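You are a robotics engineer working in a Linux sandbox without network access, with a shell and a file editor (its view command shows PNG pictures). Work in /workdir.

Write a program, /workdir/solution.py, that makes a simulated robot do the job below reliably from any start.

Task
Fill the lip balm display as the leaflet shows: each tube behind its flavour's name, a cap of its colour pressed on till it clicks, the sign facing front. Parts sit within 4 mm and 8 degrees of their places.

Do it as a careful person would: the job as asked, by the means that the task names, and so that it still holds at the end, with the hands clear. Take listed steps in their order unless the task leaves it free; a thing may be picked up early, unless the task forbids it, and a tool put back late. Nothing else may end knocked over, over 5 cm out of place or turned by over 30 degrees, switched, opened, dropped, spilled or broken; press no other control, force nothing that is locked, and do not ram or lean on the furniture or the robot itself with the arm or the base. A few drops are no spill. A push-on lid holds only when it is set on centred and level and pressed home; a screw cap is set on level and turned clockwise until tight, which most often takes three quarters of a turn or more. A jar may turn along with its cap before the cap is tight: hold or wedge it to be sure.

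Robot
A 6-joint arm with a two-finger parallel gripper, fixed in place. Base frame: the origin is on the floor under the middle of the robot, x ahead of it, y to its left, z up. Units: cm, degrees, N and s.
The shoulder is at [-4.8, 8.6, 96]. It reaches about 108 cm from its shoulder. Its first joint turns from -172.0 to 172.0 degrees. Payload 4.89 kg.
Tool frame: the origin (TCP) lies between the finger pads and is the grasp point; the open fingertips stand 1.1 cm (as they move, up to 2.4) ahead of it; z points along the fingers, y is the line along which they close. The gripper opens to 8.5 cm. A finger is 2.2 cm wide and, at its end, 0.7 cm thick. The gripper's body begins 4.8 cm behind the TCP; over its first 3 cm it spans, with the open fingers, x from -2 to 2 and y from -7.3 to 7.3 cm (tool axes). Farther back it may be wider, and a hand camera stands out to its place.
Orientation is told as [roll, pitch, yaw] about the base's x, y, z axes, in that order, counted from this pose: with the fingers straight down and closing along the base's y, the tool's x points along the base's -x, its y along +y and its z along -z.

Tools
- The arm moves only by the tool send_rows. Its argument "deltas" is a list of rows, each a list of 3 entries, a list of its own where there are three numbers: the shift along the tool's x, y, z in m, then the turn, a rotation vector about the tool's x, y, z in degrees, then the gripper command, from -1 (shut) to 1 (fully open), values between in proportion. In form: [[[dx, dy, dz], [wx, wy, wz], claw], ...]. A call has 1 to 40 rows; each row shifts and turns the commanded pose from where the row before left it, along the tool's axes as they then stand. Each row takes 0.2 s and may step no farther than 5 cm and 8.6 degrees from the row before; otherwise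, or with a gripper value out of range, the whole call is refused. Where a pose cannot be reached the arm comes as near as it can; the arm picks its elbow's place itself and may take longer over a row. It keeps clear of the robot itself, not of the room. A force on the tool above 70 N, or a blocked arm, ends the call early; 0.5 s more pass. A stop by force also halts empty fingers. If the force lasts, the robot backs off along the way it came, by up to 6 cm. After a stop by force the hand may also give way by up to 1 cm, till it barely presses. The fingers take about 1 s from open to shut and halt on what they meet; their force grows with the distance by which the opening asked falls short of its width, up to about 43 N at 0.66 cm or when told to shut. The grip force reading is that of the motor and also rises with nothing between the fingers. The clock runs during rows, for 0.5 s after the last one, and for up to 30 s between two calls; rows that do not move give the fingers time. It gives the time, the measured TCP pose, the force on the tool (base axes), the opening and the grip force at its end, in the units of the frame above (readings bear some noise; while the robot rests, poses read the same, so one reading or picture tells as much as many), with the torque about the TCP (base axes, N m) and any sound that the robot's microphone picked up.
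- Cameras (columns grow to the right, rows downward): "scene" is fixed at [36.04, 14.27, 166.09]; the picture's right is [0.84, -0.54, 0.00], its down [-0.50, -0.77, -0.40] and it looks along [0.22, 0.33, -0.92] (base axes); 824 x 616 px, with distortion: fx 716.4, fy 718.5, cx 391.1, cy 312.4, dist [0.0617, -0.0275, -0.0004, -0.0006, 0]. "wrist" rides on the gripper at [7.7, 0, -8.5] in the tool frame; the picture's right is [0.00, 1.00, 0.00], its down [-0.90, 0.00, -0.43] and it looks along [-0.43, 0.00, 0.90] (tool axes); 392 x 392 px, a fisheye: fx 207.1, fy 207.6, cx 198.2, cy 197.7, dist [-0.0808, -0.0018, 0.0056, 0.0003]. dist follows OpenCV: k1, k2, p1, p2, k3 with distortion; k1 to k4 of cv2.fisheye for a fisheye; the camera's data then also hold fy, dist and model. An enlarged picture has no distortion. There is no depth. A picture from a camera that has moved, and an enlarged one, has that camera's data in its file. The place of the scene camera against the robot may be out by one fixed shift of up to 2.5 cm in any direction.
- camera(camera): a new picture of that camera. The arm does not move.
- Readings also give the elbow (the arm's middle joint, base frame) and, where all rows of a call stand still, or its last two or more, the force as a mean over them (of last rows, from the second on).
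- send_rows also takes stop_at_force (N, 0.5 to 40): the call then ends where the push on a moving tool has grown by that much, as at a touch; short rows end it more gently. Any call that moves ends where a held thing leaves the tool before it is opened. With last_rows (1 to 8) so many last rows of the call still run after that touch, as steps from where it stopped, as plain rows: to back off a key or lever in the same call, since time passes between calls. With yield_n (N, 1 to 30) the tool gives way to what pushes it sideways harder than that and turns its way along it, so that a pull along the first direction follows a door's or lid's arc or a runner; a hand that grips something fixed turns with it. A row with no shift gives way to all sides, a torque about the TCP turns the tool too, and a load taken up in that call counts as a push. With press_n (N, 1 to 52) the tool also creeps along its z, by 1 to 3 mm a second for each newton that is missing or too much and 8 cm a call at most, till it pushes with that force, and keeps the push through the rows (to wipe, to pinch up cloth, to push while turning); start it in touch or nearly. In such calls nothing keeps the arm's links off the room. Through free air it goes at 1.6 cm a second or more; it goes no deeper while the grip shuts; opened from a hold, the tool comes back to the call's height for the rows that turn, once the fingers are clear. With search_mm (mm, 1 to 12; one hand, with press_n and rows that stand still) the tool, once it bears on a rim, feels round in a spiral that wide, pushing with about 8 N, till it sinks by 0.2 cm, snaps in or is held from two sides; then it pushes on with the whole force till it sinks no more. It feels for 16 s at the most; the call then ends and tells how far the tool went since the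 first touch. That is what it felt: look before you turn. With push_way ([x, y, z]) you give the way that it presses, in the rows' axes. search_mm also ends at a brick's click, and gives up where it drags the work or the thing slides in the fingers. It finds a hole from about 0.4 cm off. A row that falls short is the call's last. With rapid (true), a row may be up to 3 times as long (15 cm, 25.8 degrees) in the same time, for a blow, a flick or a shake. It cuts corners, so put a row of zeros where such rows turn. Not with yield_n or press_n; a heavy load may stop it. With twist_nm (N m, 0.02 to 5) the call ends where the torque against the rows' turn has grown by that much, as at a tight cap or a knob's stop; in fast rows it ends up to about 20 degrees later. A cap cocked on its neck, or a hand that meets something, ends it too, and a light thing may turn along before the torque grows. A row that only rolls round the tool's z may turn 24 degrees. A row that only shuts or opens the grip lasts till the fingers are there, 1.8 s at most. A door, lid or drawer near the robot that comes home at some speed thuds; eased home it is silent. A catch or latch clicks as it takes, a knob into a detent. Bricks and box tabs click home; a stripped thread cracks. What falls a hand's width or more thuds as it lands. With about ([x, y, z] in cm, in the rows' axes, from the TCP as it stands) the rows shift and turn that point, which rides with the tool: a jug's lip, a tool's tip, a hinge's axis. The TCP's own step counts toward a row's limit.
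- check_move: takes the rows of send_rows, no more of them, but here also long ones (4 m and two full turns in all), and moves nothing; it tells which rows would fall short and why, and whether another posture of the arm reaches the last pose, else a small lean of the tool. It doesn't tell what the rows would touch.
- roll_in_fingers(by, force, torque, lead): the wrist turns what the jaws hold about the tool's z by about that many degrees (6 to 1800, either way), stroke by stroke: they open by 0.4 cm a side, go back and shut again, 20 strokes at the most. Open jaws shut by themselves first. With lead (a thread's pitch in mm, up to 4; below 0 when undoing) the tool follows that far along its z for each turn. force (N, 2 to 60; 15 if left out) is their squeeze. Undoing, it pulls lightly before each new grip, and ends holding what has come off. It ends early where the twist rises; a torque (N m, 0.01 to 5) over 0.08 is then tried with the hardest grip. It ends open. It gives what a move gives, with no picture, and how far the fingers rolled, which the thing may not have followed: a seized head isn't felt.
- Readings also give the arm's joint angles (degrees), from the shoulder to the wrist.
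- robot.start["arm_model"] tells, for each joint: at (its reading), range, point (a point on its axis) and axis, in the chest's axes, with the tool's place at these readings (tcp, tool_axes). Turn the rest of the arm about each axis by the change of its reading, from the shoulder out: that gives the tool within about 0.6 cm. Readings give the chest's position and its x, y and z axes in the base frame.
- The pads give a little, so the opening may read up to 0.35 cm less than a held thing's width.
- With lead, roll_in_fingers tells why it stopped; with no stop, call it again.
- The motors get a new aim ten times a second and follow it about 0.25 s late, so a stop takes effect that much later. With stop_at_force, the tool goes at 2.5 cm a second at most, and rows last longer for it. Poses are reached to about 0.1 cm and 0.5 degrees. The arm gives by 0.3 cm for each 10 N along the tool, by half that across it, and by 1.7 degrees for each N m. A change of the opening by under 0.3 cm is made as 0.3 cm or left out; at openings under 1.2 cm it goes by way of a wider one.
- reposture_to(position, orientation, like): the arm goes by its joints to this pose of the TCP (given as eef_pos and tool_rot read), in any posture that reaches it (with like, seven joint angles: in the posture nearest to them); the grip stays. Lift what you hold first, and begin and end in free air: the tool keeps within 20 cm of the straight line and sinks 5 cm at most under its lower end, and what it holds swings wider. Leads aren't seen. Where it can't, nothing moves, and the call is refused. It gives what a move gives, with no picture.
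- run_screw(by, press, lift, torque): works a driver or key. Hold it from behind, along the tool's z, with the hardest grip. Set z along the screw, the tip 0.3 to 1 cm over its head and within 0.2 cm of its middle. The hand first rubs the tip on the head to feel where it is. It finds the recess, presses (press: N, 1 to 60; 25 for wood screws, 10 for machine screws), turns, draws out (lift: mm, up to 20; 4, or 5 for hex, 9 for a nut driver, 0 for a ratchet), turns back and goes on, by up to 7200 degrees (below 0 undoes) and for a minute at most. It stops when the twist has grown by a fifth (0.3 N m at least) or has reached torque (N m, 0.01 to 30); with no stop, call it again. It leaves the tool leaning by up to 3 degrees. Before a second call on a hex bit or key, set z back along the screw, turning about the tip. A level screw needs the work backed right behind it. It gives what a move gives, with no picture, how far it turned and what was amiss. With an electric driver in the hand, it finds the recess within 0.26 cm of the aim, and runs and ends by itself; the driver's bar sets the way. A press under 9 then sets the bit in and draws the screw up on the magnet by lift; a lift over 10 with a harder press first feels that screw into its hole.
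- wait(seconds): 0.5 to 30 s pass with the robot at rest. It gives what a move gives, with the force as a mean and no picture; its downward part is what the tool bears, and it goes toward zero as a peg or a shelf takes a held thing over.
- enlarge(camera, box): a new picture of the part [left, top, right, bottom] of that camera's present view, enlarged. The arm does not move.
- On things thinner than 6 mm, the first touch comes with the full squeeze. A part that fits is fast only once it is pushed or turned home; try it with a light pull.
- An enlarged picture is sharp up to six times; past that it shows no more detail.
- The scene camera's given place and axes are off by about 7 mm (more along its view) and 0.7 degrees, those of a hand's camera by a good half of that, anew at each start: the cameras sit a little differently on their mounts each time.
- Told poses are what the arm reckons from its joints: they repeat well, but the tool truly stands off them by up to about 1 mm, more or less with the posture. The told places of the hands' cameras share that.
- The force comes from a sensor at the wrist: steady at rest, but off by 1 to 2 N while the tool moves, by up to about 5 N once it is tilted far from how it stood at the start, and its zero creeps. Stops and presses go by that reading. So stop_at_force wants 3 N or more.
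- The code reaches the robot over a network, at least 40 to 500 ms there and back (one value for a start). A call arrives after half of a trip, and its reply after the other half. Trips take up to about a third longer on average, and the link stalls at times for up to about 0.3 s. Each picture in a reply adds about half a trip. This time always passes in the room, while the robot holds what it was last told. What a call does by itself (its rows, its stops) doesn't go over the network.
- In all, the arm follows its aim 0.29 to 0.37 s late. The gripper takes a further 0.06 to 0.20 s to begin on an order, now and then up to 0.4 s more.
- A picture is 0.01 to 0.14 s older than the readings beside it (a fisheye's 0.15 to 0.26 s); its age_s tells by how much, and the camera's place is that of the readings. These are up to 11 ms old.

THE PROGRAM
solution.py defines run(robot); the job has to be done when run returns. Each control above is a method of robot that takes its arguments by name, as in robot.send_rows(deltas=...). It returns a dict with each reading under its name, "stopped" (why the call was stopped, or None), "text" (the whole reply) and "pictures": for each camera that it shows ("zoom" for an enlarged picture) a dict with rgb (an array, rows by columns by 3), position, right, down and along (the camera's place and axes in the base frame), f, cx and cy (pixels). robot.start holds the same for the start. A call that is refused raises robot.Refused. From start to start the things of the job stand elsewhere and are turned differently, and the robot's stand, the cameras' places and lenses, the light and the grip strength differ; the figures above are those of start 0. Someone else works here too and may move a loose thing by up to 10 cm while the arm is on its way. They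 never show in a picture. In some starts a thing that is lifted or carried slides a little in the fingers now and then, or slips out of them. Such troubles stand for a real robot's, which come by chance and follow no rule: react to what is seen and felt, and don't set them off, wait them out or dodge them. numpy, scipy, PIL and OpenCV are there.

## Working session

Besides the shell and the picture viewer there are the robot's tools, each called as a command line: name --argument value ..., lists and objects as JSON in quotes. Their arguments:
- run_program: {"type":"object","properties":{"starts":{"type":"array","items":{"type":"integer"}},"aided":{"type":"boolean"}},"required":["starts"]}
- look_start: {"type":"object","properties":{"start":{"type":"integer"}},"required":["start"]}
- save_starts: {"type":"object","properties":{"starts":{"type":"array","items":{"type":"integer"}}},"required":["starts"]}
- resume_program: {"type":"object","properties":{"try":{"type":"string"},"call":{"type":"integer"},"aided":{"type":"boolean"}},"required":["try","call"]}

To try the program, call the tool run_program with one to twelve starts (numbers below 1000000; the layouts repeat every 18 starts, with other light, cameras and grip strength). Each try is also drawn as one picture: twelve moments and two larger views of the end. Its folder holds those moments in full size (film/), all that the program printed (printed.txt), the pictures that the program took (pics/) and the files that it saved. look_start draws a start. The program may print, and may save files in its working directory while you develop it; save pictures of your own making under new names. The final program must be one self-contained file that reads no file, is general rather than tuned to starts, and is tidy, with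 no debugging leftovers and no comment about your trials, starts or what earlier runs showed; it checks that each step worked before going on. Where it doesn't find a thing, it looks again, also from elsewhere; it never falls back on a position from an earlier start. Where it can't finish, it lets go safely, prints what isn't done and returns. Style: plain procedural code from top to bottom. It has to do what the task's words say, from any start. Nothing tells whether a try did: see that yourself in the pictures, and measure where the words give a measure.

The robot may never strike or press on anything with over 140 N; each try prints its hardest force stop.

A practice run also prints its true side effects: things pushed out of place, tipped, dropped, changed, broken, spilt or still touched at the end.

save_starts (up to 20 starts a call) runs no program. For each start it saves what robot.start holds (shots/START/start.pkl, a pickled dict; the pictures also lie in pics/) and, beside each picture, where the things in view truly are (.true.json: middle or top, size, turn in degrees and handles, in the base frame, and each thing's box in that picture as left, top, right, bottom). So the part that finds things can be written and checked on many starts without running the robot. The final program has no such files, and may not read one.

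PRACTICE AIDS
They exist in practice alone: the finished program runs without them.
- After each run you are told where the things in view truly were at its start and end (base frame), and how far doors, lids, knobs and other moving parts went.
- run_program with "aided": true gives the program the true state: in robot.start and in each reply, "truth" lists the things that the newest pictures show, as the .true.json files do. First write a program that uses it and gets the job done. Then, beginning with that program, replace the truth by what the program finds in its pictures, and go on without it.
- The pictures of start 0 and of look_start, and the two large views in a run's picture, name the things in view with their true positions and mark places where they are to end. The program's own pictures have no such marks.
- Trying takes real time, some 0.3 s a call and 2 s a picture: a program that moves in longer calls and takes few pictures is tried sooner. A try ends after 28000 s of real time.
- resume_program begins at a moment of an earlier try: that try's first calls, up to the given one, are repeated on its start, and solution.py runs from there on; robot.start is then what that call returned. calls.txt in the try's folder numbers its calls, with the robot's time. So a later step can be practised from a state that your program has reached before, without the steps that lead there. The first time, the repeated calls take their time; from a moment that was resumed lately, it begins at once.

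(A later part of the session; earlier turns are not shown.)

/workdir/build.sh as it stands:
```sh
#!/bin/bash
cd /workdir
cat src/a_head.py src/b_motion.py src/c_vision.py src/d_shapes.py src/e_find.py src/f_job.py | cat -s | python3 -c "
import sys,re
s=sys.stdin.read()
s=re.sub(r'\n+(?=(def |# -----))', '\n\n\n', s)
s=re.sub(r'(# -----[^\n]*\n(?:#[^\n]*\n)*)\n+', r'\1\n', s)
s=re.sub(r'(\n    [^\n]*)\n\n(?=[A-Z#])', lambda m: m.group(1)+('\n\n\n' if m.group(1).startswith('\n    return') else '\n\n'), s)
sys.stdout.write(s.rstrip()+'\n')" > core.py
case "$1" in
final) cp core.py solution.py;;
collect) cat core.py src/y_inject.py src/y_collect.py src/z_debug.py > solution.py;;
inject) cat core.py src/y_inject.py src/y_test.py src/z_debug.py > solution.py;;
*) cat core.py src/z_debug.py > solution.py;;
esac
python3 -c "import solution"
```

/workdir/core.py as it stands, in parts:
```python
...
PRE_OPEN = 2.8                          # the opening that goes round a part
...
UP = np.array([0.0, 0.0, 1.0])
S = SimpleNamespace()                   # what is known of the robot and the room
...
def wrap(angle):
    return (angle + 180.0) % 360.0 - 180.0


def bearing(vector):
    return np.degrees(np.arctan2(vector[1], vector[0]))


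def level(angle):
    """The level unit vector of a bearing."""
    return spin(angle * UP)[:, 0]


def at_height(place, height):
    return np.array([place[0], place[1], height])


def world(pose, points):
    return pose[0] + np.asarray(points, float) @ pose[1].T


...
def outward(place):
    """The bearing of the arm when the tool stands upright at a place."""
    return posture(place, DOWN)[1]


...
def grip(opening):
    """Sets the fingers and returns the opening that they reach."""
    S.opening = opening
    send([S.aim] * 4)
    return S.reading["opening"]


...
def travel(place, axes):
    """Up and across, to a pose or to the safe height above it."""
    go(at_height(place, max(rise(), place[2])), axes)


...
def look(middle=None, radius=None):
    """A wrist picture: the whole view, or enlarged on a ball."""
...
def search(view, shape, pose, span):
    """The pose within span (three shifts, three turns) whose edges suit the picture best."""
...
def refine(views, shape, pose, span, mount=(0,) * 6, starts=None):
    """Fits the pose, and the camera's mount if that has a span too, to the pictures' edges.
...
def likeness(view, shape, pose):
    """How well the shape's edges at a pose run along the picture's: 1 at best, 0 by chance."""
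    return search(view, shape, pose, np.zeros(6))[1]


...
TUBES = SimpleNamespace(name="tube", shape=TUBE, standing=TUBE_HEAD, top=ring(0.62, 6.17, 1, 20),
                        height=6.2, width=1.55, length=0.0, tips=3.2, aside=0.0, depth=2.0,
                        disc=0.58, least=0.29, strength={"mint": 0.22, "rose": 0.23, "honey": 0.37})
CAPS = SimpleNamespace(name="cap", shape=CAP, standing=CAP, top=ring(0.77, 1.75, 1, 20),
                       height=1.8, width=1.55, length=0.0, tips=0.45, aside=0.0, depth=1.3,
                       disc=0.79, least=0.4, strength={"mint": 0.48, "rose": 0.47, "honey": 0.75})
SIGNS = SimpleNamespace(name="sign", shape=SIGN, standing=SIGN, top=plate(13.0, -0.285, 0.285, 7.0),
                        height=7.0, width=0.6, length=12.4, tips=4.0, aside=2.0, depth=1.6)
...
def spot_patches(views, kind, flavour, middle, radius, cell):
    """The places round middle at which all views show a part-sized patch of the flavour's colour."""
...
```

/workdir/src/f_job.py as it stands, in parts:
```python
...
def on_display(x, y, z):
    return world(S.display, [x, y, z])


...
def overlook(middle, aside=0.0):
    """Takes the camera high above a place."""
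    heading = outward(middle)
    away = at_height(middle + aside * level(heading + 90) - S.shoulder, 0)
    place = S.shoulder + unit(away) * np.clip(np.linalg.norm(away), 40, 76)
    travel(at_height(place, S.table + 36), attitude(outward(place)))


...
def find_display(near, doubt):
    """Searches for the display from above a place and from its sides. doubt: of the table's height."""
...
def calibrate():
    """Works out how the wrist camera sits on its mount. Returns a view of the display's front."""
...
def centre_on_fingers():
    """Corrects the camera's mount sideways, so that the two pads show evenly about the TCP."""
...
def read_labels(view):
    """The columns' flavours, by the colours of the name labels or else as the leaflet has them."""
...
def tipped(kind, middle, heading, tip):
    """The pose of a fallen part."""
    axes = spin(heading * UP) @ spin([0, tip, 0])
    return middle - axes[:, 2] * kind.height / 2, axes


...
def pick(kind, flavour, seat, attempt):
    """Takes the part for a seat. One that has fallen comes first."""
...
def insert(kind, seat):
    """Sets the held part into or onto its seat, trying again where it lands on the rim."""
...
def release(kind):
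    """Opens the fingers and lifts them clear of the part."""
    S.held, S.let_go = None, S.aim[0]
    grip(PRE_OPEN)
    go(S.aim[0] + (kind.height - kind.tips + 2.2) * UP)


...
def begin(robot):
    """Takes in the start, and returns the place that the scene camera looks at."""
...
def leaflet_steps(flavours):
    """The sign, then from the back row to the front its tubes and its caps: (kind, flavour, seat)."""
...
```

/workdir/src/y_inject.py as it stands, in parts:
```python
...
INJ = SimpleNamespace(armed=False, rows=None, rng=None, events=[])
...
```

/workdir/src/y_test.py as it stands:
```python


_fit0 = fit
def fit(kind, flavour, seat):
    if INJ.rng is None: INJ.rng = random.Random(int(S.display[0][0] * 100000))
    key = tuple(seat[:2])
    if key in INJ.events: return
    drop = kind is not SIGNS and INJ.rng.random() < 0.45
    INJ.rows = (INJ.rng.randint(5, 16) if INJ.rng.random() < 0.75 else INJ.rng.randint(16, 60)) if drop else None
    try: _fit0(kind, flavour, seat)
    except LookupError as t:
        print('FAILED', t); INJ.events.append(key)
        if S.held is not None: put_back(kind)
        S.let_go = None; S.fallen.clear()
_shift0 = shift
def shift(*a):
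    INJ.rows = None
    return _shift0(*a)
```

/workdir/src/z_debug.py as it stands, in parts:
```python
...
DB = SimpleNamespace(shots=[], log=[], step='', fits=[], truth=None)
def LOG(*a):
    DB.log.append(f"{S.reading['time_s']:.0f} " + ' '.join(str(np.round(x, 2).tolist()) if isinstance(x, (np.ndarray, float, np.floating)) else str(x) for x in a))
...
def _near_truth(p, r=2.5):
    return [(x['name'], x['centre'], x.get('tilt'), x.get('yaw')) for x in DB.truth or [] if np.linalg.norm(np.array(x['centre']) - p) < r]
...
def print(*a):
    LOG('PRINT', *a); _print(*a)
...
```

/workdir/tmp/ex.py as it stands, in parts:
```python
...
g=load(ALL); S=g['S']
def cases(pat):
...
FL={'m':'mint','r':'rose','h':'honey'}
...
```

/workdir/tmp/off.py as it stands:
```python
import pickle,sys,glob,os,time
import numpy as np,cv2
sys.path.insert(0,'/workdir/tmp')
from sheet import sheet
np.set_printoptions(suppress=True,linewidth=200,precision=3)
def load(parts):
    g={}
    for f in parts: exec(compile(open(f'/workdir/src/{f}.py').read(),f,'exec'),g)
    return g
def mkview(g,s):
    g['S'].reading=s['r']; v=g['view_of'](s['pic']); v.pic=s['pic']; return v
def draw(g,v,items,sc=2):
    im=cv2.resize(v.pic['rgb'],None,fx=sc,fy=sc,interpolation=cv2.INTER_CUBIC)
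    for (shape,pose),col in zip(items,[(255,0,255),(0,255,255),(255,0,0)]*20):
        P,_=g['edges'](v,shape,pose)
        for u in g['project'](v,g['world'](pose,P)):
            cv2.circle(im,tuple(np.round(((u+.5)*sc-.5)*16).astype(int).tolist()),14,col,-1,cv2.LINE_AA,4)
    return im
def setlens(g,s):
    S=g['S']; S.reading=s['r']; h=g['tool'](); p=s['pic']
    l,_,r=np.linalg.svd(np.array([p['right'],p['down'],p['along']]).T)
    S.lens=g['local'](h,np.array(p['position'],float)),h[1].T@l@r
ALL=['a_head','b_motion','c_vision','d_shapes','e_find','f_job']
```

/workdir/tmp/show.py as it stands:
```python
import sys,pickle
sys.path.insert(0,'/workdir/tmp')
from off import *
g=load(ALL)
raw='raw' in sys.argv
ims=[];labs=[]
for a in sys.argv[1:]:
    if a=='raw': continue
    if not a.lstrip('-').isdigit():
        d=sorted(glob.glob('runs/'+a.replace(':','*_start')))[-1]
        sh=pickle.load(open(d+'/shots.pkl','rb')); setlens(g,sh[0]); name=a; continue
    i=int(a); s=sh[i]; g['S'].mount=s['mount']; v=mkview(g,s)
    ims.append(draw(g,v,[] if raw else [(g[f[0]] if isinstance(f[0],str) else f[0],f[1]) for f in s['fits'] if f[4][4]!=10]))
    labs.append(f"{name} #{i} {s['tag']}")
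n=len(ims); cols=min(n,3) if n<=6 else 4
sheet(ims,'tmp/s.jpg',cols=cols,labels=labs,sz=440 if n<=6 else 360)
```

```bash
cd /workdir; grep -A14 '#323 examine' runs/017_start18/log.txt | cut -c1-200; echo; grep -A14 '#163 examine' runs/017_start24/log.txt | cut -c1-200;  python3 tmp/show.py raw 017:18 323 324 325 017:24 163 164 165
```

```text
1594   #323 examine [86.09, 10.79, 74.35] -> ([85.77, 10.5, 74.81], -92, 89) [('mint lip balm', [85.8, 10.5, 74.7], 90, -2.0)]
1613   settle [-0.02, 0.04, -0.04] [-0.0, -0.13, 0.21] stretch 68.99
1620   sink 3.0 5 False z 76.73 foot  F [-0.1, 0.3, 1.2] open 2.85 
1642   sink 3.0 4 True z 78.83 foot [85.69, 10.47, 74.09] F [-0.1, 0.5, -0.3] open 1.47 
1648   shifted [85.71, 8.85, 76.61] 1.55 to [85.79, 10.49, 73.98] [0.0, 0.0, 1.0]
1661   #327 examine [79.49, -16.21, 76.75] -> None []
1671   #329 examine [72.59, -14.11, 74.35] -> None []
1680   #331 examine [79.79, -17.11, 75.15] -> None []
1690   #334 examine [67.19, -10.21, 75.15] -> None []
1697   #336 examine [79.79, -22.21, 77.15] -> None []
1705   #338 examine [80.09, -23.41, 74.35] -> None []
1714   #340 examine [80.09, -5.71, 74.35] -> None []
1723   #342 examine [68.69, -4.51, 74.35] -> None []
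1730   #344 examine [79.79, -24.31, 75.95] -> None []
1740   #347 examine [75.29, -5.41, 74.35] -> None []

962   #163 examine [78.23, 12.55, 74.72] -> ([78.23, 12.8, 74.62], -60, 89) [('mint lip balm', [78.2, 12.9, 74.7], 90, 30.0)]
981   settle [-0.09, -0.0, -0.04] [0.02, 0.38, 0.16] stretch 73.6
988   sink 3.0 5 False z 76.53 foot  F [-0.2, -0.9, 2.1] open 2.75 
1010   sink 3.0 4 True z 79.03 foot [78.27, 12.92, 74.34] F [1.1, -0.4, 0.4] open 1.47 
1016   shifted [79.04, 11.36, 76.42] 1.55 to [78.23, 12.85, 73.91] [0.0, 0.0, 1.0]
1029   #167 examine [62.33, -10.55, 74.72] -> None []
1037   #169 examine [68.03, -14.15, 74.32] -> None []
1045   #171 examine [75.23, -17.15, 74.72] -> None []
1055   #174 examine [74.93, -23.15, 77.12] -> None []
1062   #176 examine [75.23, -24.35, 75.12] -> None []
1068   #178 examine [44.63, -12.95, 76.32] -> None []
1075   #180 examine [75.23, -6.65, 74.32] -> None []
1083   #182 examine [44.33, -4.85, 76.32] -> None []
1088   #184 examine [75.23, -25.85, 74.32] -> None []
1098   #187 examine [73.73, -7.55, 77.12] -> None []
```

View /workdir/tmp/s.jpg

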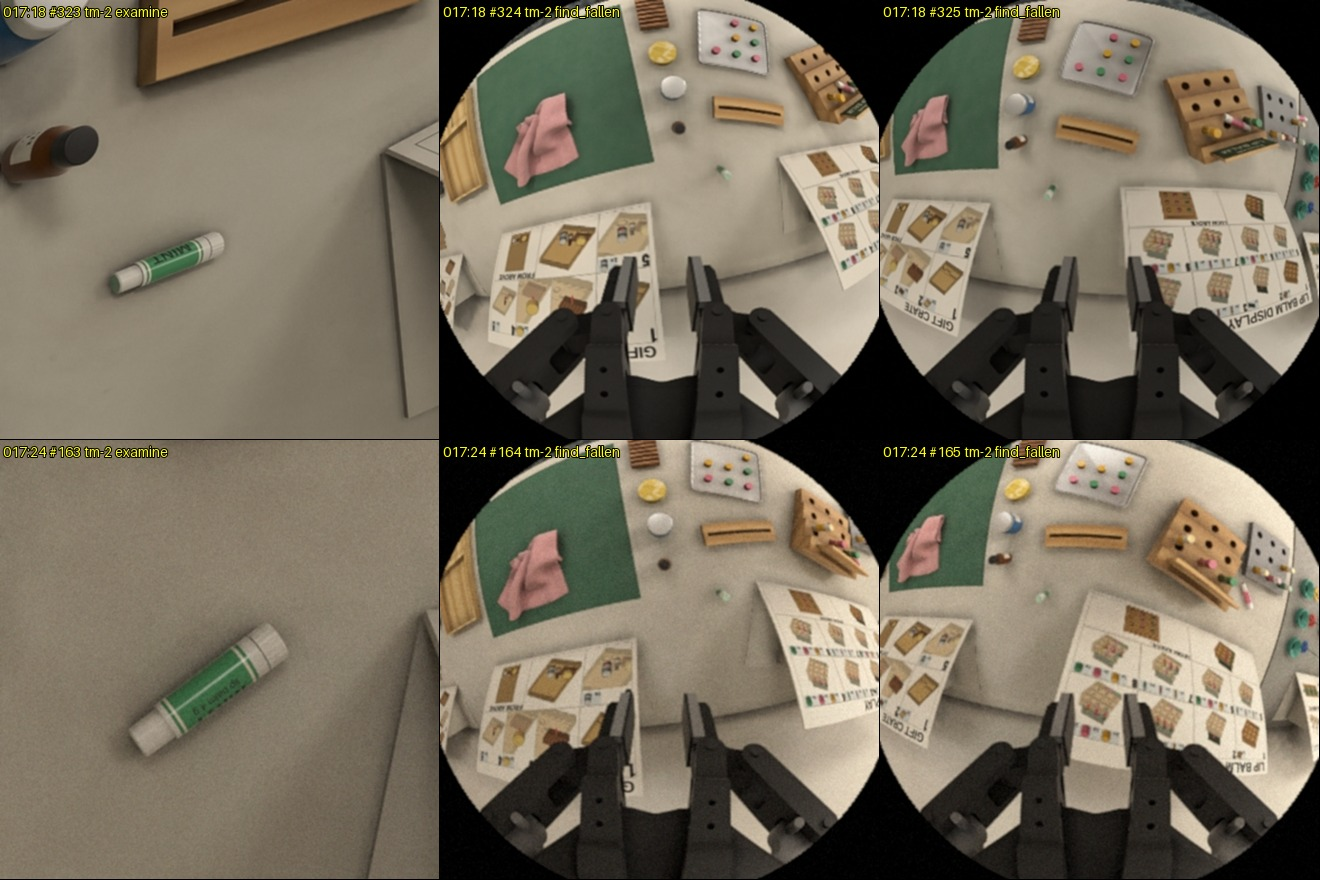

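```bash
cd /workdir; cat > tmp/ex2.py <<'EOF'
from ex import *
globals().update({k:v for k,v in g.items() if not k.startswith('__')})
for d,sh,i,guess,step,res,tr in cases(sys.argv[1]):
    fl=FL[step[1]]
    tr=[t for t in tr if t[0].startswith(fl) and (t[2]>5 or t[1][2]>82.5)]
    if not tr: continue
    setlens(g,sh[0]); S.mount=sh[i]['mount']; S.white=sh[i]['white']; S.display=sh[i]['display']; S.table=S.display[0][2]
    views=[mkview(g,sh[i-1]),mkview(g,sh[i])]
    kind=TUBES
    t0=time.time()
    print(d[5:],i,tr[0][1:],'head',wrap(tr[0][3]-90))
    for middle in spot_patches(views, kind, fl, guess, 1.5 + kind.height / 2, 0.08)[:1]:
        fits = []
        for heading, tip in [(0, 0), *itertools.product(range(0, 360, 30), (45, 90, 135))]:
            lean = np.sin(np.radians(tip))
            span = [0.3 * (1 - lean), 0.3, 0.4 * lean, 15 * lean, 0, 0]
            fits.append(([search(view, kind.shape, tipped(kind, middle, heading, tip), span) for view in views],heading,tip))
        fits.sort(key=lambda f:-sum(l for _,l in f[0]))
        for f in fits[:2]:
            starts = [pose for pose, _ in f[0]]
            pose = refine(views, kind.shape, starts[0], [0.6, 0.6, 0.6, 15, 15, 0], starts=starts)
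            ax=pose[1][:,2]
            print('   ',f[1:],np.round([l for _,l in f[0]],2),'->',np.round([likeness(v,kind.shape,pose) for v in views],2),world(pose,3.1*UP).round(1),round(bearing(ax)),round(np.degrees(np.arccos(ax[2]))),round(time.time()-t0,1))
EOF
cd tmp; cd ..; PYTHONPATH=tmp python3 tmp/ex2.py 017
```

```text
Traceback (most recent call last):
  File "/workdir/tmp/ex2.py", line 1, in <module>
    from ex import *
  File "/workdir/tmp/ex.py", line 3, in <module>
    from off import *
  File "/workdir/tmp/off.py", line 2, in <module>
    import numpy as np,cv2
ModuleNotFoundError: No module named 'cv2'
```

```bash
cd /workdir; python3 tmp/ex2.py 017
```

```text
017_start18 41 ([67.7, 43.9, 80.5], 90, 180.0) head 90.0
    (90, 90) [0.56 0.53] -> [0.38 0.48] [67.7 44.  80.6] 89 88 9.4
    (270, 90) [0.37 0.38] -> [0.29 0.36] [67.7 43.9 80.7] -91 87 9.5
017_start18 232 ([59.9, 59.5, 76.8], 89, -28.0) head -118.0
    (240, 90) [0.58 0.56] -> [0.51 0.45] [59.8 59.4 76.7] -117 91 10.1
    (60, 90) [0.43 0.45] -> [0.4  0.37] [59.9 59.6 76.6] 62 91 10.1
017_start18 257 ([85.8, 10.5, 74.7], 90, -2.0) head -92.0
    (270, 90) [0.61 0.58] -> [0.64 0.42] [85.7 10.5 74.7] -93 88 6.6
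    (90, 90) [0.44 0.47] -> [0.43 0.42] [85.8 10.7 74.8] 88 91 6.6
017_start18 323 ([85.8, 10.5, 74.7], 90, -2.0) head -92.0
    (270, 90) [0.68 0.47] -> [0.68 0.47] [85.8 10.5 74.8] -92 89 6.2
    (90, 90) [0.47 0.51] -> [0.46 0.49] [85.8 10.6 74.8] 88 86 6.3
017_start18 440 ([75.1, 27.3, 74.8], 90, -112.0) head 158.0
    (150, 90) [0.43 0.48] -> [0.36 0.51] [74.9 27.3 74.9] 158 88 7.6
    (330, 90) [0.45 0.4 ] -> [0.47 0.33] [75.3 27.1 74.5] -22 94 7.6
017_start24 41 ([70.3, 55.4, 74.8], 90, -50.0) head -140.0
    (30, 90) [0.36 0.32] -> [0.35 0.28] [70.6 55.6 74.5] 41 91 6.6
    (210, 90) [0.25 0.39] -> [0.25 0.34] [70.4 55.4 74.6] -140 89 6.6
017_start24 88 ([64.3, 34.9, 82.9], 0, -170.0) head 100.0
    (0, 0) [0.42 0.58] -> [0.33 0.58] [64.8 34.5 81. ] 151 0 6.5
    (330, 135) [0.31 0.22] -> [0.19 0.24] [64.8 34.5 80.7] -39 131 6.5
017_start24 90 ([64.3, 34.9, 82.9], 0, -170.0) head 100.0
    (0, 0) [0.42 0.5 ] -> [0.34 0.38] [64.7 34.5 81. ] -16 2 4.7
    (330, 135) [0.28 0.2 ] -> [0.19 0.17] [64.8 34.5 80.8] -40 132 4.7
017_start24 138 ([58.7, 62.8, 76.7], 90, -166.0) head 104.0
    (120, 90) [0.57 0.5 ] -> [0.57 0.49] [58.8 62.8 76.7] 104 91 6.9
    (90, 90) [0.59 0.49] -> [0.57 0.49] [58.8 62.8 76.7] 104 91 6.9
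017_start24 163 ([78.2, 12.9, 74.7], 90, 30.0) head -60.0
    (300, 90) [0.5  0.53] -> [0.5  0.54] [78.2 12.8 74.6] -60 89 5.2
    (120, 90) [0.42 0.35] -> [0.44 0.33] [78.2 12.9 74.6] 120 90 5.3
017_start24 276 ([48.5, 41.8, 74.8], 90, 83.0) head -7.0
    (0, 90) [0.54 0.31] -> [0.58 0.3 ] [48.5 41.7 74.3] -6 88 3.7
    (180, 90) [0.33 0.27] -> [0.33 0.16] [48.1 41.7 73.8] 173 89 3.7
017_start24 278 ([70.3, 55.4, 74.8], 90, -50.0) head -140.0
    (30, 90) [0.38 0.36] -> [0.41 0.32] [70.6 55.5 74.7] 40 91 7.6
    (60, 90) [0.36 0.36] -> [0.35 0.35] [70.5 55.2 74.8] 45 91 7.6
017_start24 283 ([48.5, 41.8, 74.8], 90, 83.0) head -7.0
    (180, 135) [0.32 0.32] -> [0.33 0.25] [47.7 41.9 73.1] 171 138 2.0
    (150, 135) [0.29 0.35] -> [0.21 0.29] [47.8 41.9 73.7] 163 134 2.1
017_start24 458 ([64.3, 34.9, 82.9], 0, -170.0) head 100.0
    (0, 0) [0.27 0.34] -> [0.21 0.32] [61.1 36.5 81.3] -89 1 5.9
    (60, 90) [0.23 0.16] -> [0.09 0.15] [61.2 36.7 81. ] 58 90 5.9
017_start24 460 ([64.3, 34.9, 82.9], 0, -170.0) head 100.0
    (0, 0) [0.36 0.37] -> [0.34 0.44] [61.4 36.6 79.8] 165 3 4.1
    (330, 135) [0.31 0.27] -> [0.1 0.3] [62.5 36.  78.4] -28 134 4.1
```

```bash
cd /workdir; cat > src/y_collect.py <<'EOF'


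KNOWN = []
def views_round(place, radius=None):
    views = []
    for turn in (70, 180, 290):
        overlook(place + 15 * level(outward(place) + turn))
        views.append(look(place, radius) if radius else look())
    return views
def fit(kind, flavour, seat):
    if INJ.rng is None: INJ.rng = random.Random(int(S.display[0][0] * 1000))
    key = tuple(seat[:2])
    lostube = kind is CAPS and key in INJ.events
    drop = kind is not SIGNS and (lostube or INJ.rng.random() < (0.6 if kind is TUBES else 0.75))
    INJ.rows = INJ.rng.randint(5, 12 if lostube else 20) if drop else None
    for attempt in range(2):
        try:
            pick(kind, flavour, seat, attempt)
            break
        except (RuntimeError, LookupError) as t:
            print(t)
    else:
        if kind is TUBES: INJ.events.append(key)
        return False
    try:
        insert(kind, seat); release(kind); INJ.rows = None
        KNOWN.append(on_display(*seat) + kind.height / 2 * UP)
        return True
    except RuntimeError as t:
        pass
    S.held = None; grip(PRE_OPEN); near = at_height(S.aim[0], S.table)
    if kind is TUBES: INJ.events.append(key)
    col = {'mint': ('mint', 'green'), 'rose': ('rose', 'pink'), 'honey': ('honey', 'yellow')}[flavour]
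    name = col[0] + ' lip balm' if kind is TUBES else col[1] + ' cap'
    n0 = len(DB.shots); views_round(near)
    overlook(near); got = None
    for off in [(0, 0)] + [(20, a) for a in range(0, 360, 60)]:
        look(near + off[0] * level(off[1]), 14)
        for t in DB.truth or []:
            c = np.array(t['centre'])
            if t['name'] == name and all(np.linalg.norm(c - k) > 1.0 for k in KNOWN) and all(np.hypot(*(c - k)[:2]) > 1.2 for k in S.waiting[kind.name]):
                got = t
        if got: break
    rec = dict(wide=n0, kind=kind.name, flavour=flavour, near=near, truth=got, fitted=[(k.name, s) for k, s in S.fitted], waiting={k: list(v) for k, v in S.waiting.items()})
    if got:
        c = np.array(got['centre']); KNOWN.append(c)
        rec['close'] = len(DB.shots)
        if c[2] > 70: views_round(c + [INJ.rng.uniform(-.7, .7) for _ in range(3)], 5)
        rec['after'] = _near_truth(c)
    LOG('  TRUTH', name, got and (got['centre'], got.get('tilt'), got.get('yaw')))
    DB.shots[n0]['rec'] = rec
    return False
def run(robot):
    middle = begin(robot)
    find_display(middle, 4)
    steps = leaflet_steps(read_labels(calibrate()))
    centre_on_fingers()
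    for kind, flavour, seat in steps:
        if fit(kind, flavour, seat):
            S.fitted = [part for part in S.fitted if np.any(part[1][:2] != seat[:2])] + [(kind, seat)]
    travel(at_height(S.aim[0], S.table + 30), S.aim[1])
EOF
./build.sh collect; df -h /workdir | tail -1; du -sh runs
```

```text
/dev/vda        252G  6.2G   75G   8% /
4.8G	runs
```

run_program --starts '[19,22,23,25,110,116]' --aided true

```text
start 19: the program ran to its end; ended at 193 s after 111 calls; force stops 0; side effects: none; picture: runs/018_start19/film.png
truly, at the start (base frame, cm): lip balm display middle [66.5, 33.8, 78.2], turned -89.0 degrees; mint lip balm middle [65.5, 53.1, 77.6], turned -89.0 degrees; mint lip balm middle [61.0, 48.4, 77.6], turned -39.0 degrees; mint lip balm middle [70.1, 57.7, 77.6], turned 11.0 degrees; rose lip balm middle [60.9, 57.6, 77.6], turned -89.0 degrees; rose lip balm middle [65.6, 48.5, 77.6], turned -39.0 degrees; rose lip balm middle [70.1, 53.1, 77.6], turned 11.0 degrees; honey lip balm middle [60.9, 53.0, 77.6], turned -89.0 degrees; honey lip balm middle [65.5, 57.7, 77.6], turned -39.0 degrees; honey lip balm middle [70.2, 48.5, 77.6], turned 11.0 degrees; display sign middle [68.1, 12.9, 78.0], turned -109.0 degrees; green cap middle [43.5, 14.9, 75.3], turned -90.0 degrees; green cap middle [47.7, 23.2, 75.3], turned -90.0 degrees; green cap middle [51.8, 19.0, 75.3], turned -90.0 degrees; pink cap middle [43.5, 19.0, 75.3], turned -90.0 degrees; pink cap middle [51.8, 23.2, 75.3], turned -90.0 degrees
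truly, at the end (base frame, cm): lip balm display middle [66.5, 33.8, 78.2], turned -89.0 degrees; mint lip balm middle [65.5, 53.1, 77.6], turned -89.0 degrees; mint lip balm middle [61.0, 48.4, 77.6], turned -39.0 degrees; mint lip balm middle [70.1, 57.7, 77.6], turned 11.0 degrees; rose lip balm middle [60.9, 57.6, 77.6], turned -89.0 degrees; rose lip balm middle [65.6, 48.5, 77.6], turned -39.0 degrees; rose lip balm middle [70.1, 53.1, 77.6], turned 11.0 degrees; honey lip balm middle [60.9, 53.0, 77.6], turned -89.0 degrees; honey lip balm middle [65.5, 57.7, 77.6], turned -39.0 degrees; honey lip balm middle [70.2, 48.5, 77.6], turned 11.0 degrees; display sign middle [73.2, 34.1, 84.4], turned -89.0 degrees; green cap middle [43.5, 14.9, 75.3], turned -90.0 degrees; green cap middle [47.7, 23.2, 75.3], turned -90.0 degrees; green cap middle [51.8, 19.0, 75.3], turned -90.0 degrees; pink cap middle [43.5, 19.0, 75.3], turned -90.0 degrees; pink cap middle [51.8, 23.2, 75.3], turned -90.0 degrees
Traceback (most recent call last):
  File "solution.py", line 1426, in run
    try: _run(_Robot(robot))
         ~~~~^^^^^^^^^^^^^^^
  File "solution.py", line 1358, in run
    if fit(kind, flavour, seat):
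       ~~~^^^^^^^^^^^^^^^^^^^^^
  File "solution.py", line 1410, in fit
    r = _fit(kind, flavour, seat); LOG('  ->', r); return r
  File "solution.py", line 1332, in fit
    col = {'mint': ('mint', 'green'), 'rose': ('rose', 'pink'), 'honey': ('honey', 'yellow')}[flavour]
          ~~~~~~~~~~~~~~~~~~~~~~~~~~~~~~~~~~~~~~~~~~~~~~~~~~~~~~~~~~~~~~~~~~~~~~~~~~~~~~~~~~~^^^^^^^^^
KeyError: 'display'

real 107 cpu 9

start 22: the program ran to its end; ended at 1037 s after 621 calls; force stops 0; side effects: none; picture: runs/018_start22/film.png
truly, at the start (base frame, cm): lip balm display middle [76.1, 49.5, 78.2], turned -83.0 degrees; mint lip balm middle [67.3, 67.5, 77.6], turned -92.0 degrees; mint lip balm middle [62.6, 63.1, 77.6], turned -42.0 degrees; mint lip balm middle [72.1, 72.0, 77.6], turned 8.0 degrees; rose lip balm middle [62.9, 72.3, 77.6], turned -92.0 degrees; rose lip balm middle [67.2, 62.9, 77.6], turned -42.0 degrees; rose lip balm middle [71.9, 67.4, 77.6], turned 8.0 degrees; honey lip balm middle [62.7, 67.7, 77.6], turned -92.0 degrees; honey lip balm middle [67.5, 72.1, 77.6], turned -42.0 degrees; honey lip balm middle [71.8, 62.8, 77.6], turned 8.0 degrees; display sign middle [77.9, 30.4, 78.0], turned -106.0 degrees; green cap middle [54.6, 24.9, 75.3], turned -82.0 degrees; green cap middle [57.6, 33.7, 75.3], turned -82.0 degrees; green cap middle [62.2, 30.1, 75.3], turned -82.0 degrees; pink cap middle [54.0, 29.0, 75.3], turned -82.0 degrees; pink cap middle [61.7, 34.2, 75.3], turned -82.0 degrees
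truly, at the end (base frame, cm): lip balm display middle [76.1, 49.5, 78.2], turned -83.0 degrees; mint lip balm middle [69.6, 53.8, 78.5], turned -122.0 degrees; mint lip balm middle [74.0, 54.2, 79.7], turned -61.0 degrees; mint lip balm middle [72.1, 72.0, 77.6], turned 8.0 degrees; rose lip balm middle [74.6, 49.3, 79.7], turned -134.0 degrees; rose lip balm middle [79.0, 49.8, 80.9], turned 64.0 degrees; rose lip balm middle [70.2, 48.8, 78.5], turned -45.0 degrees; honey lip balm middle [79.6, 44.8, 80.9], turned -122.0 degrees; honey lip balm middle [67.5, 72.1, 77.6], turned -42.0 degrees; honey lip balm middle [71.1, 50.9, 80.5], turned 17.0 degrees; display sign middle [82.7, 50.1, 84.4], turned -84.0 degrees; green cap middle [57.2, 34.9, 75.2], turned -91.0 degrees; green cap middle [57.5, 33.3, 75.3], turned -83.0 degrees; green cap middle [69.7, 45.4, 78.3], turned -91.0 degrees; pink cap middle [75.5, 47.3, 79.4], turned 98.0 degrees; pink cap middle [74.6, 52.5, 79.4], turned 86.0 degrees
the fingers met something on the way to a cap
the fingers met something on the way to a cap
the fingers met something on the way to a cap
real 418 cpu 35

start 23: the program ran to its end; ended at 933 s after 602 calls; force stops 1, the hardest at 81 N; side effects: balm rose on the floor; balm rose cap on the floor; balm rose on the floor; picture: runs/018_start23/film.png
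truly, at the start (base frame, cm): lip balm display middle [65.8, 41.1, 78.2], turned -105.0 degrees; mint lip balm middle [66.9, 61.4, 77.6], turned -84.0 degrees; mint lip balm middle [62.8, 56.4, 77.6], turned -34.0 degrees; mint lip balm middle [71.0, 66.5, 77.6], turned 16.0 degrees; rose lip balm middle [61.8, 65.5, 77.6], turned -84.0 degrees; rose lip balm middle [67.4, 56.9, 77.6], turned -34.0 degrees; rose lip balm middle [71.5, 61.9, 77.6], turned 16.0 degrees; honey lip balm middle [62.3, 60.9, 77.6], turned -84.0 degrees; honey lip balm middle [66.4, 66.0, 77.6], turned -34.0 degrees; honey lip balm middle [72.0, 57.4, 77.6], turned 16.0 degrees; display sign middle [73.2, 16.5, 78.0], turned -105.0 degrees; green cap middle [49.4, 14.9, 75.3], turned -95.0 degrees; green cap middle [54.2, 22.8, 75.3], turned -95.0 degrees; green cap middle [58.0, 18.3, 75.3], turned -95.0 degrees; pink cap middle [49.7, 19.0, 75.3], turned -95.0 degrees; pink cap middle [58.3, 22.4, 75.3], turned -95.0 degrees
truly, at the end (base frame, cm): lip balm display middle [65.8, 41.1, 78.2], turned -105.0 degrees; mint lip balm middle [65.6, 46.3, 79.7], turned -153.0 degrees; mint lip balm middle [76.3, 49.8, 74.8], turned 129.0 degrees; mint lip balm middle [61.3, 47.5, 78.5], turned -14.0 degrees; rose lip balm middle [-2.6, 56.3, 0.8], turned -68.0 degrees; rose lip balm middle [41.9, 40.2, 74.7], turned 168.0 degrees; honey lip balm middle [66.0, 42.3, 81.7], turned -158.0 degrees; honey lip balm middle [59.8, 28.3, 74.8], turned 129.0 degrees; honey lip balm middle [63.1, 36.7, 79.7], turned -45.0 degrees; display sign middle [72.2, 39.4, 84.4], turned -105.0 degrees; green cap middle [58.8, 33.4, 74.8], turned -87.0 degrees; green cap middle [63.6, 42.2, 79.5], turned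 -118.0 degrees; green cap middle [59.7, 31.6, 74.9], turned -114.0 degrees; pink cap middle [58.3, 22.5, 75.3], turned -95.0 degrees; pink cap middle [58.3, 20.9, 75.3], turned -123.0 degrees; yellow cap middle [63.0, 36.6, 83.3], turned -89.0 degrees
real 402 cpu 33

start 25: the program ran to its end; ended at 924 s after 607 calls; force stops 0; side effects: balm rose on the floor; balm rose cap on the floor; picture: runs/018_start25/film.png
truly, at the start (base frame, cm): lip balm display middle [66.2, 39.9, 78.2], turned -77.0 degrees; mint lip balm middle [54.4, 60.0, 77.6], turned -69.0 degrees; mint lip balm middle [51.8, 54.1, 77.6], turned -19.0 degrees; mint lip balm middle [57.1, 65.9, 77.6], turned 31.0 degrees; rose lip balm middle [48.5, 62.7, 77.6], turned -69.0 degrees; rose lip balm middle [56.1, 55.7, 77.6], turned -19.0 degrees; rose lip balm middle [58.7, 61.6, 77.6], turned 31.0 degrees; honey lip balm middle [50.1, 58.4, 77.6], turned -69.0 degrees; honey lip balm middle [52.8, 64.3, 77.6], turned -19.0 degrees; honey lip balm middle [60.4, 57.3, 77.6], turned 31.0 degrees; display sign middle [70.0, 17.1, 78.0], turned -115.0 degrees; green cap middle [49.0, 16.2, 75.3], turned -97.0 degrees; green cap middle [54.1, 23.9, 75.3], turned -97.0 degrees; green cap middle [57.7, 19.3, 75.3], turned -97.0 degrees; pink cap middle [49.5, 20.3, 75.3], turned -97.0 degrees; pink cap middle [58.2, 23.4, 75.3], turned -97.0 degrees
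truly, at the end (base frame, cm): lip balm display middle [66.2, 39.9, 78.2], turned -77.0 degrees; mint lip balm middle [58.4, 44.4, 78.6], turned -111.0 degrees; mint lip balm middle [68.0, 45.5, 80.9], turned -35.0 degrees; mint lip balm middle [56.0, 76.3, 74.8], turned -111.0 degrees; rose lip balm middle [64.8, 41.5, 79.3], turned 8.0 degrees; rose lip balm middle [58.1, 30.2, 74.7], turned 76.0 degrees; honey lip balm middle [70.1, 35.7, 80.9], turned -97.0 degrees; honey lip balm middle [59.7, 52.2, 74.8], turned 128.0 degrees; honey lip balm middle [65.8, 34.7, 79.7], turned 20.0 degrees; display sign middle [72.7, 41.4, 84.4], turned -77.0 degrees; green cap middle [68.0, 45.5, 83.6], turned -130.0 degrees; green cap middle [52.4, 41.6, 74.8], turned 93.0 degrees; green cap middle [48.0, 32.5, 74.8], turned -35.0 degrees; pink cap middle [58.2, 23.4, 75.3], turned -97.0 degrees; pink cap middle [57.3, 16.1, 75.3], turned -106.0 degrees; yellow cap middle [53.0, 20.5, 75.2], turned 2.0 degrees
real 388 cpu 28

start 110: the program ran to its end; ended at 940 s after 596 calls; force stops 0; side effects: none; picture: runs/018_start110/film.png
truly, at the start (base frame, cm): lip balm display middle [70.6, 35.4, 78.2], turned -104.0 degrees; mint lip balm middle [70.1, 55.6, 77.6], turned -106.0 degrees; mint lip balm middle [64.4, 52.5, 77.6], turned -56.0 degrees; mint lip balm middle [75.8, 58.7, 77.6], turned -6.0 degrees; rose lip balm middle [67.0, 61.3, 77.6], turned -106.0 degrees; rose lip balm middle [68.8, 51.2, 77.6], turned -56.0 degrees; rose lip balm middle [74.5, 54.3, 77.6], turned -6.0 degrees; honey lip balm middle [65.7, 56.9, 77.6], turned -106.0 degrees; honey lip balm middle [71.4, 60.0, 77.6], turned -56.0 degrees; honey lip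 balm middle [73.2, 49.9, 77.6], turned -6.0 degrees; display sign middle [76.6, 15.1, 78.0], turned -121.0 degrees; green cap middle [53.5, 8.5, 75.3], turned -72.0 degrees; green cap middle [55.0, 17.6, 75.3], turned -72.0 degrees; green cap middle [60.2, 14.9, 75.3], turned -72.0 degrees; pink cap middle [52.3, 12.4, 75.3], turned -72.0 degrees; pink cap middle [58.9, 18.9, 75.3], turned -72.0 degrees
truly, at the end (base frame, cm): lip balm display middle [70.6, 35.4, 78.2], turned -104.0 degrees; mint lip balm middle [70.3, 40.7, 79.7], turned -151.0 degrees; mint lip balm middle [78.2, 42.6, 74.8], turned 76.0 degrees; mint lip balm middle [73.0, 55.4, 79.1], turned -16.0 degrees; rose lip balm middle [69.2, 35.8, 79.7], turned -151.0 degrees; rose lip balm middle [73.5, 34.8, 80.9], turned -101.0 degrees; rose lip balm middle [74.5, 54.3, 77.6], turned -6.0 degrees; honey lip balm middle [72.2, 29.9, 80.9], turned -150.0 degrees; honey lip balm middle [64.6, 34.1, 78.2], turned -27.0 degrees; honey lip balm middle [67.9, 31.0, 79.7], turned -68.0 degrees; display sign middle [77.1, 33.9, 84.4], turned -104.0 degrees; green cap middle [55.6, 8.5, 75.2], turned 178.0 degrees; green cap middle [75.2, 25.1, 74.9], turned -93.0 degrees; green cap middle [59.2, 18.7, 75.2], turned -179.0 degrees; pink cap middle [73.5, 34.8, 83.6], turned -57.0 degrees; pink cap middle [69.2, 35.8, 82.4], turned -27.0 degrees
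the honey cap is no longer where it was
the fingers met something on the way to a tube
the fingers met something on the way to a tube
real 391 cpu 35

start 116: the program ran to its end; ended at 1006 s after 618 calls; force stops 0; side effects: balm rose cap on the floor; picture: runs/018_start116/film.png
truly, at the start (base frame, cm): lip balm display middle [72.0, 39.3, 78.2], turned -102.0 degrees; mint lip balm middle [64.7, 59.3, 77.6], turned -78.0 degrees; mint lip balm middle [61.2, 53.8, 77.6], turned -28.0 degrees; mint lip balm middle [68.2, 64.8, 77.6], turned 22.0 degrees; rose lip balm middle [59.2, 62.8, 77.6], turned -78.0 degrees; rose lip balm middle [65.7, 54.8, 77.6], turned -28.0 degrees; rose lip balm middle [69.2, 60.3, 77.6], turned 22.0 degrees; honey lip balm middle [60.2, 58.3, 77.6], turned -78.0 degrees; honey lip balm middle [63.7, 63.8, 77.6], turned -28.0 degrees; honey lip balm middle [70.2, 55.8, 77.6], turned 22.0 degrees; display sign middle [84.9, 16.9, 78.0], turned -118.0 degrees; green cap middle [64.5, 14.5, 75.3], turned -80.0 degrees; green cap middle [67.1, 23.4, 75.3], turned -80.0 degrees; green cap middle [71.9, 20.0, 75.3], turned -80.0 degrees; pink cap middle [63.7, 18.6, 75.3], turned -80.0 degrees; pink cap middle [71.1, 24.1, 75.3], turned -80.0 degrees
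truly, at the end (base frame, cm): lip balm display middle [72.0, 39.3, 78.2], turned -102.0 degrees; mint lip balm middle [69.4, 43.7, 79.4], turned 4.0 degrees; mint lip balm middle [75.9, 43.6, 80.9], turned -57.0 degrees; mint lip balm middle [68.3, 47.6, 78.1], turned -2.0 degrees; rose lip balm middle [69.6, 39.7, 79.3], turned -82.0 degrees; rose lip balm middle [66.6, 57.0, 76.8], turned -26.0 degrees; rose lip balm middle [68.9, 61.2, 78.2], turned -14.0 degrees; honey lip balm middle [73.7, 33.8, 80.9], turned -108.0 degrees; honey lip balm middle [65.1, 35.6, 78.5], turned -73.0 degrees; honey lip balm middle [69.4, 34.7, 79.7], turned 13.0 degrees; display sign middle [78.4, 37.9, 84.4], turned -102.0 degrees; green cap middle [71.5, 52.6, 74.9], turned -92.0 degrees; green cap middle [69.5, 33.2, 79.5], turned -74.0 degrees; green cap middle [71.8, 19.9, 75.3], turned -96.0 degrees; pink cap middle [-11.2, 28.3, 0.8], turned -41.0 degrees; pink cap middle [66.7, 36.8, 78.3], turned 3.0 degrees
the fingers met something on the way to a cap
real 409 cpu 30
```

```bash
cd /workdir; tail -22 runs/018_start19/log.txt | cut -c1-260; echo; grep -B8 -A3 'passed its limit' runs/018_start23/log.txt | cut -c1-220; grep -h TRUTH runs/018*/log.txt | awk '{$1="";print}' | cut -c7-
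```

```text
121   sink 2.3 4 True z 88.22 foot [73.02, 34.11, 81.8] F [0.0, 0.3, 0.5] open 0.61 
123   sink 1.6 9 True z 88.22 foot [73.07, 34.12, 81.8] F [-0.3, 0.4, 1.6] open 0.61 
128   #18 measure_entry ? like 0.78 at [66.45, 33.84, 73.95] d [0.01, 0.01, -0.04] rot [0.0, 0.0, 0.0]
128   entry ([73.05, 33.99, 82.45], [0.0, -0.0, 1.6]) [('display sign', [-1.9, -0.1, 3.1], 7)]
133   settle [0.0, -0.01, -0.03] [-0.1, 0.1, 0.21] stretch 65.44
136   sink 2.3 4 True z 88.24 foot [73.08, 33.98, 81.82] F [0.1, 0.1, 0.5] open 0.61 
138   sink 1.6 9 True z 88.22 foot [73.1, 33.98, 81.8] F [-1.3, 0.4, 2.2] open 0.61 
143   #19 measure_entry ? like 0.77 at [66.43, 33.82, 73.96] d [0.02, -0.02, 0.01] rot [0.0, 0.0, 0.0]
143   entry ([73.03, 33.97, 82.46], [0.0, 0.0, 1.6]) [('display sign', [-1.8, -0.1, 3.1], 7)]
147   settle [-0.02, -0.02, 0.03] [0.0, -0.1, -0.2] stretch 65.31
150   sink 2.3 4 True z 88.23 foot [73.02, 33.92, 81.81] F [0.0, 0.4, 1.0] open 0.61 
152   sink 1.6 9 True z 88.23 foot [73.02, 33.92, 81.81] F [-0.2, 0.3, 1.6] open 0.61 
157   #20 measure_entry ? like 0.78 at [66.45, 33.81, 73.99] d [0.01, 0.02, 0.03] rot [0.0, 0.0, -0.0]
157   entry ([73.05, 33.96, 82.49], [0.0, 0.0, 1.6]) [('display sign', [-1.9, -0.0, 3.1], 7)]
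160   settle [-0.04, 0.01, -0.0] [-0.21, 0.3, 0.02] stretch 65.32
163   sink 2.3 4 True z 88.25 foot [73.09, 33.75, 81.83] F [0.1, -0.4, 1.6] open 0.61 
166   sink 1.6 9 True z 88.25 foot [73.11, 33.76, 81.83] F [-0.6, -0.3, 1.7] open 0.61 
170   #21 measure_entry ? like 0.81 at [66.46, 33.85, 73.98] d [-0.04, 0.0, -0.01] rot [0.0, 0.0, -0.0]
170   entry ([73.05, 33.99, 82.48], [0.0, 0.0, 1.6]) [('display sign', [-1.8, -0.1, 3.0], 7)]
179   settle [0.03, 0.0, -0.01] [-0.1, -0.2, -0.06] stretch 65.46
182   sink 2.3 4 True z 88.22 foot [73.1, 34.19, 81.81] F [0.5, -0.4, 1.1] open 0.61 
184   sink 1.6 9 True z 88.22 foot [73.11, 34.19, 81.81] F [-1.7, -0.7, 1.6] open 0.61 

419   settle [0.01, -0.04, 0.05] [-0.21, 0.07, -0.1] stretch 76.29
422   sink 5.17 8 False z 80.01 foot  F [-0.6, -0.1, 0.4] open 2.75 
427   took [61.91, 65.55, 74.52] head 45.0 tilt 0 open 1.52 36.1
432   #89 locate_display ? like 0.62 at [65.79, 41.08, 73.95] d [-0.02, 0.02, -0.03] rot [0.0, 0.0, 0.0]
437   #90 measure_entry HOLE like 0.77 at [64.38, 41.46, 78.55] d [-0.0, 0.04, 0.0] rot [0.0, 0.0, 0.0]
437   #90 measure_held TUBE like 0.67 at [64.3, 41.41, 81.91] d [-0.01, 0.0, 0.05] rot [0.0, -0.3, 0.0]
437   held [-0.06, 0.0, 5.47] [-0.1, -0.5, -0.1] [('rose lip balm', [0.0, -0.0, 2.4], 0)]
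437   entry ([64.38, 41.46, 78.55], [-0.0, 0.04, 2.0]) 
441   !!send stopped in row 2: the force on the tool passed its limit at 81 N (the readings are from after the stop); the commanded pose is now the measured one None [64.75, 41.84, 87.27] 1.52
447   !!send None thud [60.09, 53.4, 109.72] 2.75
454   TRUTH rose lip balm ([16.6, 40.7, 0.8], 90, 88.0)
454   -> False
 mint lip balm ([71.8, 42.9, 81.7], 0, -84.0)
 green cap ([55.7, 8.5, 75.2], 90, 177.0)
 yellow cap None
 green cap ([75.2, 25.1, 74.9], 180, -93.0)
 yellow cap None
 mint lip balm ([73.0, 55.4, 79.1], 0, -16.0)
 honey lip balm ([64.6, 34.1, 78.2], 89, -27.0)
 green cap ([60.1, 18.6, 75.2], 90, -179.0)
 pink cap None
 yellow cap None
 mint lip balm ([75.9, 43.6, 80.9], 0, -57.0)
 rose lip balm ([66.6, 57.0, 76.8], 89, -26.0)
 green cap ([65.5, 17.8, 75.2], 90, -84.0)
 pink cap None
 yellow cap None
 mint lip balm ([70.9, 43.8, 79.4], 90, -174.0)
 rose lip balm ([70.7, 39.8, 79.9], 78, -128.0)
 green cap ([69.5, 33.2, 79.5], 0, -74.0)
 pink cap ([-11.2, 28.3, 0.8], 90, -41.0)
 yellow cap None
 mint lip balm ([68.3, 47.6, 78.1], 90, -2.0)
 rose lip balm ([68.9, 61.2, 78.2], 21, -14.0)
 green cap ([71.8, 19.9, 75.3], 0, -96.0)
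 pink cap ([66.4, 36.6, 78.3], 180, 1.0)
 yellow cap None
 mint lip balm ([66.4, 61.1, 79.1], 0, -29.0)
 green cap ([57.4, 35.0, 75.2], 90, -93.0)
 pink cap ([75.5, 47.7, 79.4], 90, -83.0)
 yellow cap None
 mint lip balm ([74.0, 54.2, 79.7], 0, -61.0)
 honey lip balm ([71.8, 62.8, 77.6], 0, 16.0)
 green cap ([69.7, 45.4, 78.3], 0, -91.0)
 pink cap None
 yellow cap None
 honey lip balm ([71.1, 50.9, 80.5], 0, 19.0)
 pink cap ([74.6, 52.5, 79.4], 90, 86.0)
 yellow cap None
 mint lip balm ([76.3, 49.8, 74.8], 90, 129.0)
 rose lip balm ([-2.6, 56.3, 0.8], 90, -68.0)
 honey lip balm ([66.0, 42.3, 81.7], 0, -159.0)
 green cap ([58.7, 32.9, 74.8], 90, -86.0)
 pink cap ([-48.6, 67.9, 0.8], 90, -16.0)
 yellow cap None
 rose lip balm ([16.6, 40.7, 0.8], 90, 88.0)
 green cap ([63.6, 42.2, 79.5], 0, -118.0)
 pink cap None
 yellow cap None
 rose lip balm ([41.9, 40.2, 74.7], 90, 168.0)
 honey lip balm ([59.8, 28.3, 74.8], 90, 129.0)
 green cap ([59.7, 31.6, 74.9], 0, -114.0)
 pink cap None
 yellow cap None
 rose lip balm ([64.8, 41.5, 79.3], 90, 8.0)
 honey lip balm ([70.1, 35.7, 80.9], 0, -97.0)
 pink cap ([49.3, 20.3, 75.3], 0, -106.0)
 yellow cap None
 mint lip balm ([59.6, 45.0, 78.9], 106, -111.0)
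 rose lip balm ([22.4, 46.9, 0.8], 90, 74.0)
 honey lip balm ([65.8, 34.7, 79.7], 0, 20.0)
 green cap ([52.4, 41.6, 74.8], 90, 93.0)
 pink cap ([-42.0, 23.5, 0.8], 90, -150.0)
 yellow cap None
 mint lip balm ([56.0, 76.3, 74.8], 90, -111.0)
 rose lip balm ([57.9, 29.2, 74.8], 90, -104.0)
 honey lip balm ([59.7, 52.2, 74.8], 90, 128.0)
 green cap ([48.0, 32.5, 74.8], 90, -35.0)
 pink cap None
 yellow cap None
```

```bash
cd /workdir; grep -n -A22 '== sd' runs/018_start19/log.txt | cut -c1-220; python3 tmp/show.py 018:19 11 12 13 14 15 16
```

```text
9:27 == sd7
10-31   #10 find_sign SIGN_IN_REST like 0.63 at [67.98, 12.76, 74.31] d [-0.25, -0.42, -0.13] rot [0.0, 0.0, -0.4]
11-36   #11 pick_sign SIGN like 0.84 at [68.01, 12.86, 74.23] d [0.11, -0.0, -0.08] rot [0.0, 0.0, -0.1]
12-44   #12 pick_sign SIGN like 0.84 at [68.03, 12.96, 74.31] d [-0.09, -0.02, 0.08] rot [0.0, 0.0, 0.1]
13-46   settle [0.04, -0.04, -0.06] [0.19, -0.06, 0.11] stretch 52.77
14-50   sink 4.86 8 False z 80.7 foot  F [0.0, -0.1, 0.6] open 2.83 
15-55   took [68.03, 12.96, 74.31] head 71.59 tilt 0 open 0.61 22.3
16-59   #13 locate_display ? like 0.8 at [66.45, 33.81, 73.97] d [-0.01, 0.02, 0.04] rot [0.0, 0.0, 0.1]
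17-63   #14 measure_entry ? like 0.79 at [66.45, 33.83, 73.95] d [-0.02, -0.0, -0.03] rot [0.0, 0.0, -0.0]
18-63   entry ([73.05, 33.98, 82.45], [-0.0, 0.0, 1.6]) [('display sign', [-1.9, -0.0, 3.0], 4)]
19-65   settle [0.01, 0.03, -0.06] [-0.1, 0.1, 0.05] stretch 65.38
20-68   sink 2.3 4 True z 88.56 foot [73.08, 34.01, 82.14] F [0.3, -0.2, 0.9] open 0.61 
21-70   sink 1.6 9 True z 88.24 foot [73.09, 34.11, 81.82] F [0.3, 0.3, 1.4] open 0.61 
22-75   #15 measure_entry ? like 0.77 at [66.45, 33.84, 73.92] d [-0.01, -0.0, -0.03] rot [0.0, 0.0, -0.0]
23-75   entry ([73.05, 33.99, 82.42], [-0.0, -0.0, 1.6]) [('display sign', [-1.8, -0.1, 3.0], 7)]
24-85   settle [-0.04, 0.01, 0.01] [-0.0, 0.0, -0.23] stretch 65.37
25-88   sink 2.3 4 True z 88.27 foot [73.03, 34.0, 81.85] F [0.2, -0.4, 1.0] open 0.61 
26-91   sink 1.6 9 True z 88.26 foot [73.08, 34.01, 81.84] F [-0.7, 0.3, 1.7] open 0.61 
27-95   #16 measure_entry ? like 0.77 at [66.44, 33.82, 73.94] d [0.01, -0.01, 0.02] rot [0.0, 0.0, -0.0]
28-95   entry ([73.03, 33.97, 82.44], [0.0, -0.0, 1.6]) [('display sign', [-1.8, -0.1, 3.1], 7)]
29-99   settle [-0.01, 0.03, -0.06] [-0.1, 0.1, -0.13] stretch 65.33
30-102   sink 2.3 4 True z 88.24 foot [73.11, 33.92, 81.82] F [0.3, 0.2, 1.1] open 0.61 
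31-104   sink 1.6 9 True z 88.24 foot [73.14, 33.93, 81.82] F [-0.2, 0.6, 1.5] open 0.61 
```

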